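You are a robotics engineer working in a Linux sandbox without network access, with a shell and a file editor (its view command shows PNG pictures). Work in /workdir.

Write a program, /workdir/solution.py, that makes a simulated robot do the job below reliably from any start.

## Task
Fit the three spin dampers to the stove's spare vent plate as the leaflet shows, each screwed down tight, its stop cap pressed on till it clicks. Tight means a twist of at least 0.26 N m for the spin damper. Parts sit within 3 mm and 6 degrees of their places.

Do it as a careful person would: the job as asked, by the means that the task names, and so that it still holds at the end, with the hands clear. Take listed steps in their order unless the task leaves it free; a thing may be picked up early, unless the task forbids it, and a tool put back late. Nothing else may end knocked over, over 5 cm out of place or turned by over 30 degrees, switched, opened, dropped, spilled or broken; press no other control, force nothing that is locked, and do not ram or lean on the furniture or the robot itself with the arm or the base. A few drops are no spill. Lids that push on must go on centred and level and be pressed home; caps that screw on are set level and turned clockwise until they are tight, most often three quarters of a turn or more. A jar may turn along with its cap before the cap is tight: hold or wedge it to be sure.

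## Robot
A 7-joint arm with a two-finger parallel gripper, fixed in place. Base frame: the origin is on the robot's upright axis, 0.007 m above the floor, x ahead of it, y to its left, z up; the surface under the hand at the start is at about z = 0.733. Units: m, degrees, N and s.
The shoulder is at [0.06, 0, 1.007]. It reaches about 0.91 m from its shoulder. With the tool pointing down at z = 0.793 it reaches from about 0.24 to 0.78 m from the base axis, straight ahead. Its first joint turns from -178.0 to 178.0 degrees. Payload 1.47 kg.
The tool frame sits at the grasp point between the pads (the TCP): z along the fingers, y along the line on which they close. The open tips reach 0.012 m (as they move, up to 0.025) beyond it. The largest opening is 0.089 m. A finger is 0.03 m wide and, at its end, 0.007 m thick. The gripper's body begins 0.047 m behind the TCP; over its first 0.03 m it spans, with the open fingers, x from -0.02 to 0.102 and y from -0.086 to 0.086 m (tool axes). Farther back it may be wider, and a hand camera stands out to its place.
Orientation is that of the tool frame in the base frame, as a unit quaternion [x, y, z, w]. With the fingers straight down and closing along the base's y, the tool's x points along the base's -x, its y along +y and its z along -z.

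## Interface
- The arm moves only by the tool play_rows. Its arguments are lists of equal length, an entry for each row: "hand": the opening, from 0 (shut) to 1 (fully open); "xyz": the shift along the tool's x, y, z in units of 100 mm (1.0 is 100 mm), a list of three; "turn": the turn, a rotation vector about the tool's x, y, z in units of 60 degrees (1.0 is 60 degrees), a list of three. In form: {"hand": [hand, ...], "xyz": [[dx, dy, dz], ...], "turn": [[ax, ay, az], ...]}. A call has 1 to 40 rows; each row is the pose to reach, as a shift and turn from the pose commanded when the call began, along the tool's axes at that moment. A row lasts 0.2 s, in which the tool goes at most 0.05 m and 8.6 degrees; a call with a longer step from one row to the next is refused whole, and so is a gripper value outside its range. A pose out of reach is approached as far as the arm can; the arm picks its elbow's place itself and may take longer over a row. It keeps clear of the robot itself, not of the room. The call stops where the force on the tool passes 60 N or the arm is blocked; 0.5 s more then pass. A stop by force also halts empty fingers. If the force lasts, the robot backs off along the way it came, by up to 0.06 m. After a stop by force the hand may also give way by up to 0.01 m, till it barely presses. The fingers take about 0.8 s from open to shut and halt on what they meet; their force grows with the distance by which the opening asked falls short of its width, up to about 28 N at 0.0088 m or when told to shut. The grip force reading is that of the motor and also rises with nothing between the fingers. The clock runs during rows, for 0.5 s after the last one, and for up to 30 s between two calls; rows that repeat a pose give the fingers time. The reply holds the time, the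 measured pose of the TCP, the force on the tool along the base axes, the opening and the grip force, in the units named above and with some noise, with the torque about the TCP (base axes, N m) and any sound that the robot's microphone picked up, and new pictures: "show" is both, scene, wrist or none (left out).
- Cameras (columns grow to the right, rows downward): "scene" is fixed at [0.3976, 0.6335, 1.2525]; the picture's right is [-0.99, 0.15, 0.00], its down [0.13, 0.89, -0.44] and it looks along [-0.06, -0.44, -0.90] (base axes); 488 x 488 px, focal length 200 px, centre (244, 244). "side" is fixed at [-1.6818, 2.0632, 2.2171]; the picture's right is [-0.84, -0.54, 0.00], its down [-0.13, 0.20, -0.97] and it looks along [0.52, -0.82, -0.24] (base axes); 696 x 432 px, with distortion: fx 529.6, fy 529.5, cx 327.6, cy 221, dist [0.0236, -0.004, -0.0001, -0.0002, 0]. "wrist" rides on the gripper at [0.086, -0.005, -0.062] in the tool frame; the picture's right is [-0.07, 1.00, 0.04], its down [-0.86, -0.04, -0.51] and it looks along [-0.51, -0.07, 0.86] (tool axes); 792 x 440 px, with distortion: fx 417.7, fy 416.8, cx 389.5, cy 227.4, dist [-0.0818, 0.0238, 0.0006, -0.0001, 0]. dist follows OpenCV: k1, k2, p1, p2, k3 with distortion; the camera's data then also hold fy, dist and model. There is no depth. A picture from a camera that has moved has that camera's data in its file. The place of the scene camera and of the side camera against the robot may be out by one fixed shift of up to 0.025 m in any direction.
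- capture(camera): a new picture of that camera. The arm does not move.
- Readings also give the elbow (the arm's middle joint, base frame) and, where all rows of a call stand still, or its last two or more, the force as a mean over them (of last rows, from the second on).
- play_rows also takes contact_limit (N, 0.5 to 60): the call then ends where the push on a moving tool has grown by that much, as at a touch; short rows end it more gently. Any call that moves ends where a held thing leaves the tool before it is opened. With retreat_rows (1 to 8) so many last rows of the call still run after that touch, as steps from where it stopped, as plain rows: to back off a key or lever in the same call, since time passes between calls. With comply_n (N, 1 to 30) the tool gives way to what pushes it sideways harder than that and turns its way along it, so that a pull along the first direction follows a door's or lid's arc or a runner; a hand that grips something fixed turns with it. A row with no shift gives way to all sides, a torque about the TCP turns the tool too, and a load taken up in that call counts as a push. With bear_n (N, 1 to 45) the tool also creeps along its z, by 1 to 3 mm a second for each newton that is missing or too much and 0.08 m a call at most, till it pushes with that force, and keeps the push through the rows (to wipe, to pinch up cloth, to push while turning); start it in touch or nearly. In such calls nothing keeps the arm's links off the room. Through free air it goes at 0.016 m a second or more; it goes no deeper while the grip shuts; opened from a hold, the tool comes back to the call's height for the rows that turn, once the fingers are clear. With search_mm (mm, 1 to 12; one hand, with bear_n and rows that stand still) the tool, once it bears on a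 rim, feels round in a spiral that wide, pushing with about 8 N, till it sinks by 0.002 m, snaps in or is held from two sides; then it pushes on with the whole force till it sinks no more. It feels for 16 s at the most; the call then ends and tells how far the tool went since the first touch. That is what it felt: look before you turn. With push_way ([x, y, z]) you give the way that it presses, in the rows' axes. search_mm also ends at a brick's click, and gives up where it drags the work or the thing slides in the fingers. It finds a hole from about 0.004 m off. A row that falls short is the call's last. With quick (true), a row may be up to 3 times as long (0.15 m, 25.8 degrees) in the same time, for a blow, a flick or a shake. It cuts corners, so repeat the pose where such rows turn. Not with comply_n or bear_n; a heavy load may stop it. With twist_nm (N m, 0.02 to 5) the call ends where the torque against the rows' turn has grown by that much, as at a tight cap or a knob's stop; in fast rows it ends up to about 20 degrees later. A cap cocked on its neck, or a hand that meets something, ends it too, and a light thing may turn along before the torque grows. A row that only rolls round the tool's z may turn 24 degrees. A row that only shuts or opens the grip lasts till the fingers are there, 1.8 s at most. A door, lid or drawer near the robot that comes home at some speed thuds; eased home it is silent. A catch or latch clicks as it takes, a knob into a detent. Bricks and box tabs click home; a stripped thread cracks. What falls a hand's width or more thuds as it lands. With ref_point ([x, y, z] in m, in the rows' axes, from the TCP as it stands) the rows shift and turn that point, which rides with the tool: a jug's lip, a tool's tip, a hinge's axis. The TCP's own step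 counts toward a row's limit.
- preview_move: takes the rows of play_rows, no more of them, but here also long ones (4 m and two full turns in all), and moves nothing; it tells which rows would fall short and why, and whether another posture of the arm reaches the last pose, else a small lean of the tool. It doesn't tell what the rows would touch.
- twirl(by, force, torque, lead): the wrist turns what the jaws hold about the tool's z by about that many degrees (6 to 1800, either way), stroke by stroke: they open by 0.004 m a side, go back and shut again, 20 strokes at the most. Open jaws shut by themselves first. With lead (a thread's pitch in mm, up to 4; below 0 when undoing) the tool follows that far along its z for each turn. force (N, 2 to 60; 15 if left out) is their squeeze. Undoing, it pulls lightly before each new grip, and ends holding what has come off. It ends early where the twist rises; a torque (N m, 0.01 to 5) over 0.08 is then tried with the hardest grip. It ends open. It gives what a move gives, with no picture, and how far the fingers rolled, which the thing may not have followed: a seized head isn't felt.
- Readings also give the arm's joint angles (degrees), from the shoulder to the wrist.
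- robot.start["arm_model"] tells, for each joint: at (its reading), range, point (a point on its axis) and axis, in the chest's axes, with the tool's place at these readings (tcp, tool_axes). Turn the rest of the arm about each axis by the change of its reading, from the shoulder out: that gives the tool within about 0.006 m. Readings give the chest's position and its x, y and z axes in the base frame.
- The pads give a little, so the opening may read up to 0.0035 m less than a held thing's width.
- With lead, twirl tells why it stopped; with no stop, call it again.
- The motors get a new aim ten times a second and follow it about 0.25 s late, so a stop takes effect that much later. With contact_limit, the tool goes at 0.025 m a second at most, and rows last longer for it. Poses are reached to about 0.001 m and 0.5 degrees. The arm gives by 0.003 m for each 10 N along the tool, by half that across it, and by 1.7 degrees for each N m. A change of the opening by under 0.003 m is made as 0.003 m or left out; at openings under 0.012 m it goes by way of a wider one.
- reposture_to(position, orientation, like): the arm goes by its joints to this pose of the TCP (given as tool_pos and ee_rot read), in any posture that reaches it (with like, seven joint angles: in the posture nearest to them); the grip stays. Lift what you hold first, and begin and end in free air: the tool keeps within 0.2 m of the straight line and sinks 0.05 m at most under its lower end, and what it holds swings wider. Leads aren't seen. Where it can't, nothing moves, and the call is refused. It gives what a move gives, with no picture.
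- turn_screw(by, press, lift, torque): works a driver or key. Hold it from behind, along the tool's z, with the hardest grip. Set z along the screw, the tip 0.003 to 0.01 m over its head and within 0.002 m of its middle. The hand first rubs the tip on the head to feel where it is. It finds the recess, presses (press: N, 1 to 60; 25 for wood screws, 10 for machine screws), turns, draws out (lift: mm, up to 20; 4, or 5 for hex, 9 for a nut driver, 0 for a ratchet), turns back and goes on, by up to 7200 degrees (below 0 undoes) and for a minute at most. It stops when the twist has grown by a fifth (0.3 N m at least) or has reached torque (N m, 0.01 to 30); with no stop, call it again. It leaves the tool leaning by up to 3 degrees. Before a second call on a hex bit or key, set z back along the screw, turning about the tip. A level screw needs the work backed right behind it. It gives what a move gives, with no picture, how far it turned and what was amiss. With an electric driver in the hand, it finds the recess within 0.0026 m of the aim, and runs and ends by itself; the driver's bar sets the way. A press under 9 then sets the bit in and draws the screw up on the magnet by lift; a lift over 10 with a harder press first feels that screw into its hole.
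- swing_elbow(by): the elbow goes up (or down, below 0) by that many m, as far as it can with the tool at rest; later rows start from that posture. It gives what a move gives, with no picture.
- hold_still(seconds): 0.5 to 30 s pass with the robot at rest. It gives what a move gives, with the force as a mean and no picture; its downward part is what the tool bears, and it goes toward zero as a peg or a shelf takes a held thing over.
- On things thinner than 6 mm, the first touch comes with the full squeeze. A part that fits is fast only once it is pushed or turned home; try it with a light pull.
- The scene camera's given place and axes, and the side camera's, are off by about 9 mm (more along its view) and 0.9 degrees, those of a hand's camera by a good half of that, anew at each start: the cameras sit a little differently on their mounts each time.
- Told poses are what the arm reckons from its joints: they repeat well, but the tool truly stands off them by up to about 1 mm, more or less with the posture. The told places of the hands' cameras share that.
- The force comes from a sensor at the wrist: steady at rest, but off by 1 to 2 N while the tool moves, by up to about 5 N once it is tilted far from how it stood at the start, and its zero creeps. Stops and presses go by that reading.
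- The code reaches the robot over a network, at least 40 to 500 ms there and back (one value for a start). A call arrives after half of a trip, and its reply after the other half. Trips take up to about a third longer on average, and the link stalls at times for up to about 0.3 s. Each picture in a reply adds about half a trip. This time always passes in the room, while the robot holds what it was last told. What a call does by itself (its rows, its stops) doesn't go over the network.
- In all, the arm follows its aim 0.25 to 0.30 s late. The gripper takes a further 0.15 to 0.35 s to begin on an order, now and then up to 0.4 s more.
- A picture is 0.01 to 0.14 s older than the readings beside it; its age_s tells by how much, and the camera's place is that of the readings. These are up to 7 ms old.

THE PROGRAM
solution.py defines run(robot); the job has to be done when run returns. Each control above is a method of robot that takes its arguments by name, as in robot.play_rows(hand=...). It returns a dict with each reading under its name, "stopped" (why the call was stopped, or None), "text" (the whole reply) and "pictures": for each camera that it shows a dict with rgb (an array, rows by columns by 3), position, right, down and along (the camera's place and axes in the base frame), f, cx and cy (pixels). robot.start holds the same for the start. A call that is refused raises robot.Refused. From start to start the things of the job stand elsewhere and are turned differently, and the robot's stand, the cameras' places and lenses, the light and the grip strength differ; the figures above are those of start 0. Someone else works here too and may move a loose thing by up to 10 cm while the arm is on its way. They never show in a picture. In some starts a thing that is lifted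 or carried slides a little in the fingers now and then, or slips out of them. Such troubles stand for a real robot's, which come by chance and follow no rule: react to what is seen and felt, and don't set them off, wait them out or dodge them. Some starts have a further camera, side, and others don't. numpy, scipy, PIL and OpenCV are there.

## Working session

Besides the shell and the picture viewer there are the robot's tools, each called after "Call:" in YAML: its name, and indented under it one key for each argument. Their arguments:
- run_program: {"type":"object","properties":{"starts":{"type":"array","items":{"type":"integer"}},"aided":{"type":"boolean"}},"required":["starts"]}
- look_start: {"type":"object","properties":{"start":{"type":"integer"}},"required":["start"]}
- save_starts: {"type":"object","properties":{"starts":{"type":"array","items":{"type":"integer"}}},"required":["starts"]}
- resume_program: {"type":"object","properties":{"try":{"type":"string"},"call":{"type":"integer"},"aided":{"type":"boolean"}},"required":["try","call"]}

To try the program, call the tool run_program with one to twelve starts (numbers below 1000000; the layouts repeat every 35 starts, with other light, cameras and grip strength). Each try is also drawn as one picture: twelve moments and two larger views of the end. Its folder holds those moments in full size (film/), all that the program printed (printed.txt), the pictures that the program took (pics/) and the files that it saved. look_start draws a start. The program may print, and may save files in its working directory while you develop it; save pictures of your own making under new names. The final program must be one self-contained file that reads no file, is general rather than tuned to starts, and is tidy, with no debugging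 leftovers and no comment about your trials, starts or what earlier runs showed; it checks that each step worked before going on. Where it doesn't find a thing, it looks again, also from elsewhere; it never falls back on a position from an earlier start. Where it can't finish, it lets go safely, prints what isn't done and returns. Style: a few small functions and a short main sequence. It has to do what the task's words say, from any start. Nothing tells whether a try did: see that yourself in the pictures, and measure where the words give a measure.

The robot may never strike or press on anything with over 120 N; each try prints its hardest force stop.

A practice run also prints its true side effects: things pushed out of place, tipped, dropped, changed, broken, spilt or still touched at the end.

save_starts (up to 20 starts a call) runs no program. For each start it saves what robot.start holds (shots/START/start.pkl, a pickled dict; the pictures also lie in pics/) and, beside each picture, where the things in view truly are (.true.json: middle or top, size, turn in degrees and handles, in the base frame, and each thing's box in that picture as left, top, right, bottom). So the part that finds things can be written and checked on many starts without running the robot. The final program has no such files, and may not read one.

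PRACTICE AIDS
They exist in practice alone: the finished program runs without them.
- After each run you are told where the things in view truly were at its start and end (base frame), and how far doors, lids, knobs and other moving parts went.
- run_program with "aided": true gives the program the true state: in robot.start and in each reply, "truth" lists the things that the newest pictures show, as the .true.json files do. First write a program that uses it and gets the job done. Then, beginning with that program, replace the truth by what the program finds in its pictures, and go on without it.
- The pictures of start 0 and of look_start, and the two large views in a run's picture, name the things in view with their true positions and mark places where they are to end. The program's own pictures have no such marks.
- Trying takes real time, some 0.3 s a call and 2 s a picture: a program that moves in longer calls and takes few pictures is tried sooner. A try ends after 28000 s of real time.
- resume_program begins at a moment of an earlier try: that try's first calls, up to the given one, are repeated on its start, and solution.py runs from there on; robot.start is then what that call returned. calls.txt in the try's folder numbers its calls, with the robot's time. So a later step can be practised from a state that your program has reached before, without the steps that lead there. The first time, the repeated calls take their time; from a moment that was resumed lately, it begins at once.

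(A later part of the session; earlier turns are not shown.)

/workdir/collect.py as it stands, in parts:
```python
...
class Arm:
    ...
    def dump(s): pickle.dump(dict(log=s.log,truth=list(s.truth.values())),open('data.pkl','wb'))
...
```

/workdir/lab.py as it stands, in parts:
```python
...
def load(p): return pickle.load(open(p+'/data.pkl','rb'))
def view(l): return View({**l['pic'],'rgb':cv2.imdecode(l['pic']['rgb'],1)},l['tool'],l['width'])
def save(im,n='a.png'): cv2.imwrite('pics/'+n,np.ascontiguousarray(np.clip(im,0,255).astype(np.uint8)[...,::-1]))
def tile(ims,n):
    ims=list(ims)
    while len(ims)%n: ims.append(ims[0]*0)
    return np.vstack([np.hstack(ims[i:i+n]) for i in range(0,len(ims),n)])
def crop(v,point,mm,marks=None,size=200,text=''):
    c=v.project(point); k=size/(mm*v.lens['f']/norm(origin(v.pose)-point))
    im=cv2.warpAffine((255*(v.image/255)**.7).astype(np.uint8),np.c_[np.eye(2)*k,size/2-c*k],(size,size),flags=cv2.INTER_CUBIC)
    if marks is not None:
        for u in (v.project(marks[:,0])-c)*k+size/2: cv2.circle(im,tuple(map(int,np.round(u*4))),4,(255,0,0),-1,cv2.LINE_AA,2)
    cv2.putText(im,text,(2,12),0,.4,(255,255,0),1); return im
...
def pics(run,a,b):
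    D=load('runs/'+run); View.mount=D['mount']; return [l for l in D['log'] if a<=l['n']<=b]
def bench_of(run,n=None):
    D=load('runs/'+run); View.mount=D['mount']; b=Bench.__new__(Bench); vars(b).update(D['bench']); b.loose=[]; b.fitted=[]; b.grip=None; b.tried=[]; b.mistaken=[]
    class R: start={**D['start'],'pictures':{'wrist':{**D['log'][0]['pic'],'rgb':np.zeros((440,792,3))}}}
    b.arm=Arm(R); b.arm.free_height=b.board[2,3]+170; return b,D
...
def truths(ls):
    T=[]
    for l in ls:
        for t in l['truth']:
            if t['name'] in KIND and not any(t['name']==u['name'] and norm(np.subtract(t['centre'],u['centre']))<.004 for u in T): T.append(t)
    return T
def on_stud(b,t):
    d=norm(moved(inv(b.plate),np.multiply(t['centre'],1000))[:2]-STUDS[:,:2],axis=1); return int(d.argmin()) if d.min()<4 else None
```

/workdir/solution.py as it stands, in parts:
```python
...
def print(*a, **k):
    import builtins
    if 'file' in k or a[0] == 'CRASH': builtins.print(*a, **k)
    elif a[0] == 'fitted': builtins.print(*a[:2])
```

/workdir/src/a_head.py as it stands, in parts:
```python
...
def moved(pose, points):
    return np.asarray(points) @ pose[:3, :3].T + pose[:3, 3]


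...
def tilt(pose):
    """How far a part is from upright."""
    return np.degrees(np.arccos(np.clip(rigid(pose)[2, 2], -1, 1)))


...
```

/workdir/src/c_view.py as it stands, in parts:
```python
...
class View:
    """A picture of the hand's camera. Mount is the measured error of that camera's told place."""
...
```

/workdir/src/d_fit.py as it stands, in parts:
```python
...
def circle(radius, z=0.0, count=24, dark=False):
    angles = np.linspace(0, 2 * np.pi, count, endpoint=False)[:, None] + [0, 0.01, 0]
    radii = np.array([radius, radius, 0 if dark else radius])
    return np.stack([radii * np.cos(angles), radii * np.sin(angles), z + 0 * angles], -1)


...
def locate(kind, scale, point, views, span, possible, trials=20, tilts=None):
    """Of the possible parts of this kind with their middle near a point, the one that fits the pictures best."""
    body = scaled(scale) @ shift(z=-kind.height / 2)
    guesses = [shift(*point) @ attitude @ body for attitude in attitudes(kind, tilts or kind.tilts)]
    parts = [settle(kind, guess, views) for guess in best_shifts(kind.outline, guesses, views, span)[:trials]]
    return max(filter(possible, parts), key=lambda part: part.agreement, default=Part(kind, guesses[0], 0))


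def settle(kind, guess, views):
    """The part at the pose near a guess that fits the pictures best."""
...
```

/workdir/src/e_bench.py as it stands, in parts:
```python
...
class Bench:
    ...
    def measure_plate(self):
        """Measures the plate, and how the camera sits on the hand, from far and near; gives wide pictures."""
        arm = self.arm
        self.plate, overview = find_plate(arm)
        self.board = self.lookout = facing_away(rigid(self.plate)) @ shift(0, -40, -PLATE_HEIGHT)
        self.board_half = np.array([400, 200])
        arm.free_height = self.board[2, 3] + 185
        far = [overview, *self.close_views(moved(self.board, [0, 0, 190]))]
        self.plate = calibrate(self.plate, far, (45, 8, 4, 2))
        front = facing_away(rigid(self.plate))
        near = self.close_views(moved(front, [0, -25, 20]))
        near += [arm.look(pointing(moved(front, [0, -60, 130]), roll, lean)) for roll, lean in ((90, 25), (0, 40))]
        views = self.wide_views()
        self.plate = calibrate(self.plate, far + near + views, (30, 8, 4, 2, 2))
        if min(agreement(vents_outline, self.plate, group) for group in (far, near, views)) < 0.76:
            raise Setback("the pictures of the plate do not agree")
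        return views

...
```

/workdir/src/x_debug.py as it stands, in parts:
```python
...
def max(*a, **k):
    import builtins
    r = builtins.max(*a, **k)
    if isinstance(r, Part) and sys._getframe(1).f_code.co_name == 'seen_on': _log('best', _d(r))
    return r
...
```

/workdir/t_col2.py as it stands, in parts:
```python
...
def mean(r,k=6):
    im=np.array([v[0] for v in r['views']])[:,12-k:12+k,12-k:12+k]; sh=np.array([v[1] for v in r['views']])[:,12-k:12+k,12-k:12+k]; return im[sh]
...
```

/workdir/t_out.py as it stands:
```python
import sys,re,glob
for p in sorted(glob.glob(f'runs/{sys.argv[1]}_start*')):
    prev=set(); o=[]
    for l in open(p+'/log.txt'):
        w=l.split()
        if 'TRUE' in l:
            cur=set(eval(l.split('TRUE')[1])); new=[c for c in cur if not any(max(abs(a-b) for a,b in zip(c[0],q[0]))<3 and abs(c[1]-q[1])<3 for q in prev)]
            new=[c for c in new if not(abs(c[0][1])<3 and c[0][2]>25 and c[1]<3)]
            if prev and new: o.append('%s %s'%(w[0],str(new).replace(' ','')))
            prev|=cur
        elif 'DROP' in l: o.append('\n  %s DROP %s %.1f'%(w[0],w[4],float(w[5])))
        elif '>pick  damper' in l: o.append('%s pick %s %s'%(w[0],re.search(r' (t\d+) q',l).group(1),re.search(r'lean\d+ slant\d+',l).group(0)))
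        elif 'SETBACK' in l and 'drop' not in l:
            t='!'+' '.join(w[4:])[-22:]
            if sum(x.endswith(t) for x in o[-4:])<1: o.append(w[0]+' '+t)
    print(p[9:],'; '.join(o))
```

Call:
run_program:
  starts: [14,10,11,45,49]
  aided: true

```text
start 14: the program ran to its end; ended at 1853 s after 791 calls; force stops 0; side effects: dp bell1 was dropped, not set down; dp bell2 was dropped, not set down; picture: runs/025_start14/film.png
truly, at the start (base frame, m): vent plate middle [0.417, 0.388, 0.789], turned -39.0 degrees; spark screen middle [0.545, 0.077, 0.748], turned -160.0 degrees; spark screen middle [0.586, 0.247, 0.751], turned 61.0 degrees; brass collar middle [0.325, 0.284, 0.751], turned 34.0 degrees; spark screen middle [0.691, 0.137, 0.75], turned -77.0 degrees; brass collar middle [0.389, 0.304, 0.751], turned 34.0 degrees; spin damper middle [0.11, 0.458, 0.762], turned -150.0 degrees; stop cap middle [0.358, 0.296, 0.754], turned 64.0 degrees; spin damper middle [0.255, 0.549, 0.762], turned 119.0 degrees; stop cap middle [0.402, 0.267, 0.754], turned -95.0 degrees; spin damper middle [0.17, 0.654, 0.759], turned 15.0 degrees; stop cap middle [0.476, 0.128, 0.743], turned 57.0 degrees; damper parts board middle [0.394, 0.359, 0.74], turned -39.0 degrees
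truly, at the end (base frame, m): vent plate middle [0.417, 0.388, 0.789], turned -39.0 degrees; spin damper middle [0.499, 0.321, 0.803], turned 112.0 degrees; stop cap middle [0.335, 0.28, 0.754], turned 37.0 degrees; spin damper middle [0.335, 0.454, 0.803], turned -108.0 degrees; spin damper middle [0.417, 0.388, 0.803], turned 32.0 degrees; damper parts board middle [0.394, 0.359, 0.74], turned -39.0 degrees; damper leaflet middle [0.495, 0.624, 0.867], turned -40.0 degrees
fitted 9

start 10: the program ran to its end; ended at 3967 s after 1463 calls; force stops 0; side effects: dp bell2 was dropped, not set down; dp bell1 was dropped, not set down; dp bell0 was dropped, not set down; picture: runs/025_start10/film.png
truly, at the start (base frame, m): vent plate middle [0.474, 0.534, 0.795], turned -45.0 degrees; spark screen middle [0.7, 0.269, 0.755], turned -124.0 degrees; brass collar middle [0.237, 0.684, 0.754], turned 23.0 degrees; spark screen middle [0.665, 0.374, 0.755], turned 39.0 degrees; brass collar middle [0.391, 0.469, 0.754], turned -48.0 degrees; spark screen middle [0.62, 0.195, 0.755], turned -128.0 degrees; brass collar middle [0.417, 0.397, 0.754], turned -109.0 degrees; spin damper middle [0.248, 0.572, 0.766], turned 34.0 degrees; stop cap middle [0.375, 0.43, 0.758], turned 135.0 degrees; spin damper middle [0.287, 0.737, 0.766], turned -75.0 degrees; stop cap middle [0.326, 0.492, 0.758], turned -170.0 degrees; spin damper middle [0.16, 0.72, 0.766], turned 112.0 degrees; stop cap middle [0.486, 0.324, 0.758], turned 138.0 degrees
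truly, at the end (base frame, m): vent plate middle [0.474, 0.534, 0.795], turned -45.0 degrees; spark screen middle [0.553, 0.456, 0.782], turned -78.0 degrees; spark screen middle [0.396, 0.613, 0.782], turned -94.0 degrees; spark screen middle [0.475, 0.534, 0.782], turned -22.0 degrees; spin damper middle [0.553, 0.455, 0.809], turned -151.0 degrees; spin damper middle [0.579, 0.401, 0.801], turned -152.0 degrees; stop cap middle [0.326, 0.492, 0.758], turned -170.0 degrees; spin damper middle [0.395, 0.613, 0.809], turned -14.0 degrees; damper parts board middle [0.447, 0.507, 0.743], turned -45.0 degrees; damper leaflet middle [0.703, 0.645, 0.87], turned -37.0 degrees
fitted 8

start 11: the program ran to its end; ended at 4075 s after 1605 calls; force stops 0; side effects: none; picture: runs/025_start11/film.png
truly, at the start (base frame, m): vent plate middle [0.509, 0.363, 0.807], turned -44.0 degrees; spark screen middle [0.611, 0.063, 0.767], turned 148.0 degrees; brass collar middle [0.313, 0.279, 0.755], turned -45.0 degrees; spark screen middle [0.703, 0.203, 0.767], turned 155.0 degrees; brass collar middle [0.444, 0.249, 0.766], turned -14.0 degrees; spark screen middle [0.769, 0.137, 0.767], turned 119.0 degrees; brass collar middle [0.378, 0.355, 0.766], turned -1.0 degrees; spin damper middle [0.228, 0.389, 0.775], turned -132.0 degrees; stop cap middle [0.361, 0.281, 0.759], turned 113.0 degrees; spin damper middle [0.336, 0.527, 0.778], turned -165.0 degrees; stop cap middle [0.479, 0.237, 0.77], turned -33.0 degrees; spin damper middle [0.23, 0.604, 0.778], turned 58.0 degrees; stop cap middle [0.4, 0.228, 0.759], turned -146.0 degrees
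truly, at the end (base frame, m): vent plate middle [0.509, 0.363, 0.807], turned -44.0 degrees; spark screen middle [0.51, 0.362, 0.795], turned -134.0 degrees; spin damper middle [0.59, 0.284, 0.821], turned -77.0 degrees; spin damper middle [0.428, 0.441, 0.821], turned -24.0 degrees; spin damper middle [0.367, 0.444, 0.814], turned -63.0 degrees; damper parts board middle [0.482, 0.335, 0.755], turned -44.0 degrees
fitted 8

start 45: the program ran to its end; ended at 1998 s after 829 calls; force stops 0; side effects: dp bell1 was dropped, not set down; dp bell2 was dropped, not set down; picture: runs/025_start45/film.png
truly, at the start (base frame, m): vent plate middle [0.474, 0.534, 0.795], turned -45.0 degrees; spark screen middle [0.7, 0.269, 0.755], turned -124.0 degrees; brass collar middle [0.237, 0.684, 0.754], turned 23.0 degrees; spark screen middle [0.665, 0.374, 0.755], turned 39.0 degrees; brass collar middle [0.391, 0.469, 0.754], turned -48.0 degrees; spark screen middle [0.62, 0.195, 0.755], turned -128.0 degrees; brass collar middle [0.417, 0.397, 0.754], turned -109.0 degrees; spin damper middle [0.248, 0.572, 0.766], turned 34.0 degrees; stop cap middle [0.375, 0.43, 0.758], turned 135.0 degrees; spin damper middle [0.287, 0.737, 0.766], turned -75.0 degrees; stop cap middle [0.326, 0.492, 0.758], turned -170.0 degrees; spin damper middle [0.16, 0.72, 0.766], turned 112.0 degrees; stop cap middle [0.486, 0.324, 0.758], turned 138.0 degrees; damper parts board middle [0.447, 0.507, 0.743], turned -45.0 degrees
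truly, at the end (base frame, m): vent plate middle [0.474, 0.534, 0.795], turned -45.0 degrees; spark screen middle [0.553, 0.456, 0.782], turned -39.0 degrees; spark screen middle [0.396, 0.613, 0.782], turned -81.0 degrees; spark screen middle [0.475, 0.533, 0.782], turned -30.0 degrees; spin damper middle [0.553, 0.455, 0.809], turned 117.0 degrees; stop cap middle [0.337, 0.406, 0.746], turned 123.0 degrees; spin damper middle [0.474, 0.534, 0.809], turned -53.0 degrees; stop cap middle [0.326, 0.492, 0.758], turned -170.0 degrees; spin damper middle [0.395, 0.613, 0.809], turned -104.0 degrees; damper parts board middle [0.447, 0.507, 0.743], turned -45.0 degrees; damper leaflet middle [0.703, 0.645, 0.87], turned -37.0 degrees
truly, parts that move: brown mailer left outer wall turns from 90 (shut) to 0 (open) degrees: -0 at the start, -0 to -0 on the way, -0 at the end; brown mailer front wall turns from 90 (shut) to 0 (open) degrees: 0 at the start, 0 to 0 on the way, 0 at the end; brown mailer back wall turns from 90 (shut) to 0 (open) degrees: -0 at the start, -0 to -0 on the way, -0 at the end; brown mailer left front ear turns from 90 (shut) to 0 (open) degrees: -0 at the start, -0 to -0 on the way, -0 at the end; brown mailer left lid wing turns from 90 (shut) to 0 (open) degrees: 0 at the start, 0 to 0 on the way, 0 at the end; brown mailer lid turns from 90 (shut) to 0 (open) degrees: -0 at the start, -0 to -0 on the way, -0 at the end; brown mailer left inner wall turns from 90 (shut) to 0 (open) degrees: -0 at the start, -0 to -0 on the way, -0 at the end
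fitted 9

start 49: the program ran to its end; ended at 1871 s after 894 calls; force stops 0; side effects: dp bell1 was dropped, not set down; picture: runs/025_start49/film.png
truly, at the start (base frame, m): vent plate middle [0.417, 0.388, 0.789], turned -39.0 degrees; spark screen middle [0.545, 0.077, 0.748], turned -160.0 degrees; spark screen middle [0.586, 0.247, 0.751], turned 61.0 degrees; brass collar middle [0.325, 0.284, 0.751], turned 34.0 degrees; spark screen middle [0.691, 0.137, 0.75], turned -77.0 degrees; brass collar middle [0.389, 0.304, 0.751], turned 34.0 degrees; spin damper middle [0.11, 0.458, 0.762], turned -150.0 degrees; stop cap middle [0.358, 0.296, 0.754], turned 64.0 degrees; spin damper middle [0.255, 0.549, 0.762], turned 119.0 degrees; stop cap middle [0.402, 0.267, 0.754], turned -95.0 degrees; spin damper middle [0.17, 0.655, 0.759], turned 15.0 degrees; stop cap middle [0.476, 0.128, 0.743], turned 57.0 degrees; damper parts board middle [0.394, 0.359, 0.74], turned -39.0 degrees
truly, at the end (base frame, m): vent plate middle [0.417, 0.388, 0.789], turned -39.0 degrees; spark screen middle [0.499, 0.322, 0.777], turned -24.0 degrees; spark screen middle [0.336, 0.454, 0.777], turned 40.0 degrees; spark screen middle [0.418, 0.388, 0.777], turned 85.0 degrees; spin damper middle [0.335, 0.454, 0.803], turned 161.0 degrees; stop cap middle [0.358, 0.296, 0.754], turned 64.0 degrees; spin damper middle [0.417, 0.388, 0.803], turned -58.0 degrees; stop cap middle [0.402, 0.267, 0.754], turned -96.0 degrees; spin damper middle [0.499, 0.322, 0.803], turned 22.0 degrees; damper parts board middle [0.394, 0.359, 0.74], turned -39.0 degrees; damper leaflet middle [0.495, 0.624, 0.867], turned -40.0 degrees
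truly, parts that move: brown mailer front wall turns from 90 (shut) to 0 (open) degrees: 0 at the start, 0 to 0 on the way, 0 at the end
fitted 9
```

```bash
cd /workdir; python t_out.py 025 | sed 's/; [0-9]* pick t[0-9] lean0 slant[0-9]//g; s/; [0-9]* ! where it seemed to be//g; s/DROP damper/D/' | tr -d '\n' | sed 's/start/\nstart/g; s/;   / | /g'; echo; python - <<'E'
exec(open('lab.py').read())
ims=[]
for run,c in (('025_start10',[579,401,801.]),('025_start11',[367,444,814.])):
    c=np.array(c); L=[l for l in pics(run,1000,1700) if 'measure' in l['tag']]; L.sort(key=lambda l:round(norm(moved(l['tool'],[0,0,125])-c)/3))
    ims+=[crop(view(l),c,170,size=260,text=str(l['n'])) for l in L[:3]]
save(tile(ims,3))
E
```

```text
start10 273 pick t0 lean15 slant15 | 312 D 0.4; 329 [((258,-49,-10),0),((-233,-58,-10),0)] | 357 D 0.1; 374 [((219,-45,-10),0)] | 441 D 0.4; 458 [((178,-27,6),24)] | 486 D 0.1; 503 [((-142,-111,-10),0)]; 556 pick t22 lean0 slant22 | 570 D 0.3; 587 [((158,-19,22),58)]; 683 !n damper is to be seen
start11 270 pick t1 lean0 slant1 | 284 D 0.2; 301 [((-204,-2,-7),5)] | 329 D 0.8; 346 [((-136,-3,40),45)]; 381 pick t44 lean0 slant44 | 434 D 0.2; 451 [((-247,-15,-10),0)] | 479 D 0.2; 496 [((-251,21,-10),180)]; 553 pick t180 lean130 slant50 | 592 D 0.5; 609 [((-146,-39,23),55)]; 721 !n damper is to be seen
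start14 82 ! screen has been moved | 319 D 0.3; 336 [((-213,20,-7),4)] | 364 D 0.1; 381 [((-213,-6,-10),0)] | 448 D 0.8; 465 [((39,-96,-6),4)] | 493 D 0.8; 510 [((82,-22,40),45)]; 545 pick t45 lean0 slant45; 588 pick t12 lean0 slant12 | 602 D 0.2; 619 [((-301,24,-10),0)] | 649 D 0.3; 666 [((-205,16,-6),5)] | 694 D 0.7; 711 [((-50,1,39),34)]; 718 !n damper is to be seen; 759 pick t33 lean0 slant33
start45 152 [((-332,-86,-10),0)]; 272 pick t0 lean15 slant15 | 311 D 0.2; 328 [((-273,-88,-10),0),((258,-48,-10),0)] | 356 D 0.8; 373 [((-131,-14,42),46)]; 420 pick t45 lean0 slant45 | 474 D 0.2; 491 [((227,-37,-10),0)] | 519 D 0.9; 536 [((223,-32,-10),180)]; 589 pick t180 lean130 slant50 | 628 D 0.7; 645 [((71,-21,42),48)]; 704 pick t47 lean0 slant47 | 718 D 0.2; 735 [((8,-107,-10),0)] | 763 D 0.1; 780 [((8,-97,-6),4)]
start49 269 pick t1 lean0 slant1; 275 ! damper has been moved; 289 [((-262,-50,-11),0)] | 317 D 0.1; 334 [((-248,-45,-11),0)] | 362 D 0.2; 379 [((-226,-37,-11),0)] | 446 D 0.3; 463 [((-122,-28,40),44)]; 514 pick t43 lean0 slant43 | 528 D 0.0; 545 [((-105,-143,-11),176)]; 571 pick t11 lean0 slant11; 610 pick t176 lean130 slant53; 650 [((-297,-41,-11),0)] | 678 D 0.1 | 723 D 0.5; 740 [((-298,-194,-22),0)] | 768 D 1.0; 785 [((-86,-91,-11),180)]; 807 pick t180 lean125 slant55; 846 [((-229,-61,-11),0)]
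```

View /workdir/pics/a.png

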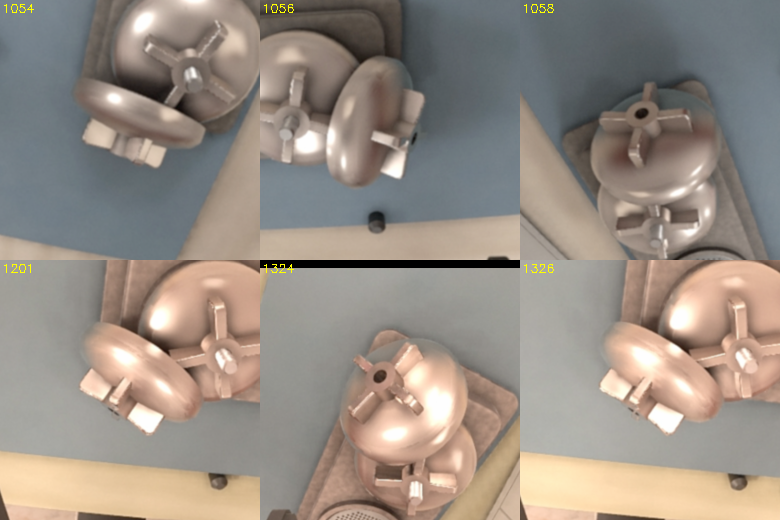

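```bash
cd /workdir && grep -h "<locate.*tt5[58]" runs/025_start1[01]/log.txt | awk '{print $1,$7,$8,$9}' | sort -u -k2 | head -8 | tr '\n' ';'; echo; cat > t_dome.py <<'E'
exec(open('lab.py').read())
if not os.path.exists('dome.pkl'):
    C=[]
    for run in sorted(glob.glob('runs/02[45]_*')+glob.glob('runs/023_start[46]')+glob.glob('runs/022_start5[13]')):
        b,D=bench_of(run[5:]); L=D['log']; seen=[]; i=0
        while i<len(L)-2:
            if not all('close_views' in L[j]['tag'] and ('measure' in L[j]['tag'] or 'seen_on' in L[j]['tag']) for j in (i,i+1,i+2)): i+=1; continue
            aim=moved(L[i+1]['tool'],[0,0,125]); b.plate=L[i]['plate']
            for t in truths(L[i:i+3]):
                c=np.multiply(t['centre'],1000); key=(t['tilt']//3,on_stud(b,t) is None)
                if t['name']=='spin damper' and norm(c-aim)<40 and t['tilt']<100 and key not in seen and (t['tilt']>20 or t['tilt']<1):
                    seen.append(key); V=[view(l) for l in L[i:i+3]]; p=locate(DAMPER,b.scale,c,V,4,lambda p:True,8,(t['tilt'],))
                    C.append((t['tilt'],key[1],D['mount'],L[i:i+3],p.pose,c))
            i+=3
    pickle.dump(C,open('dome.pkl','wb'))
C=pickle.load(open('dome.pkl','rb')); old=damper_outline
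def variant(k):
    def o(eye):
        m=old(eye)
        if eye[2]>33 and eye[2]<k*norm(eye[:2]):
            rim=circle(42,0,48); m=np.vstack([m[m[:,0,2]>7],rim[rim[:,0]@eye>42**2]])
        return m
    return o
for k in (0,1,1.7,99):
    kind=replace(DAMPER,outline=variant(k)); D0=DAMPER; DAMPER=kind; R={}
    for tl,loose,View.mount,ls,pose,c in C:
        p=settle(kind,pose,[view(l) for l in ls]); R.setdefault('stud' if not loose else 'flat' if tl<5 else '<40' if tl<40 else '<50' if tl<50 else '>50',[]).append((p.agreement,norm(p.middle-c),(p.middle-c)[2],tilt(p.pose)-tl))
    DAMPER=D0
    print(k,*['%s n%d q%.2f-%.2f e%.1f z%.1f t%.1f |'%(n,len(v),min(x[0] for x in v),max(x[0] for x in v),*np.mean(v,0)[1:]) for n,v in sorted(R.items())])
E
python t_dome.py
```

```text
1328 ] t12 q0.33;1111 ] t23 q0.28;770 ] t24 q0.30;609 ] t51 q0.41;1223 t11 q0.26 err[;953 t13 q0.32 err[8.8;702 t13 q0.32 err[8.9;1428 t15 q0.31 err[-4.2;
0 <40 n3 q0.63-0.70 e1.2 z-0.2 t-0.6 | <50 n6 q0.54-0.63 e0.9 z-0.3 t-0.7 | >50 n2 q0.55-0.58 e1.0 z0.3 t-0.3 | flat n13 q0.71-0.77 e1.0 z-0.5 t0.6 | stud n13 q0.52-0.62 e1.2 z-0.8 t1.1 |
1 <40 n3 q0.65-0.70 e1.2 z-0.2 t-0.6 | <50 n6 q0.57-0.66 e0.9 z-0.1 t-0.0 | >50 n2 q0.58-0.62 e1.1 z0.4 t-0.0 | flat n13 q0.71-0.77 e1.0 z-0.5 t0.6 | stud n13 q0.52-0.62 e1.2 z-0.8 t1.1 |
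1.7 <40 n3 q0.68-0.71 e1.1 z-0.2 t-0.6 | <50 n6 q0.59-0.66 e0.9 z-0.1 t-0.0 | >50 n2 q0.60-0.62 e1.1 z0.5 t0.0 | flat n13 q0.71-0.77 e1.0 z-0.5 t0.6 | stud n13 q0.52-0.62 e1.2 z-0.8 t1.1 |
99 <40 n3 q0.68-0.71 e1.2 z-0.2 t-0.6 | <50 n6 q0.59-0.67 e0.9 z-0.2 t-0.1 | >50 n2 q0.60-0.61 e1.0 z0.4 t-0.2 | flat n13 q0.70-0.75 e1.0 z-0.5 t0.5 | stud n13 q0.56-0.64 e1.0 z-0.4 t0.7 |
```

```bash
cd /workdir && cat mk.sh && wc -l src/*.py
```

```text
#!/bin/bash
cd /workdir; cat src/[a-w]_*.py > solution.py; [ "$1" = final ] || cat src/x_debug.py >> solution.py; python -m py_compile solution.py && wc -l solution.py
  113 src/a_head.py
  142 src/b_arm.py
  155 src/c_view.py
  249 src/d_fit.py
  359 src/e_bench.py
  153 src/f_plan.py
  278 src/g_act.py
   39 src/x_collect.py
   77 src/x_debug.py
   23 src/x_drop.py
   39 src/x_drop2.py
 1627 total
```

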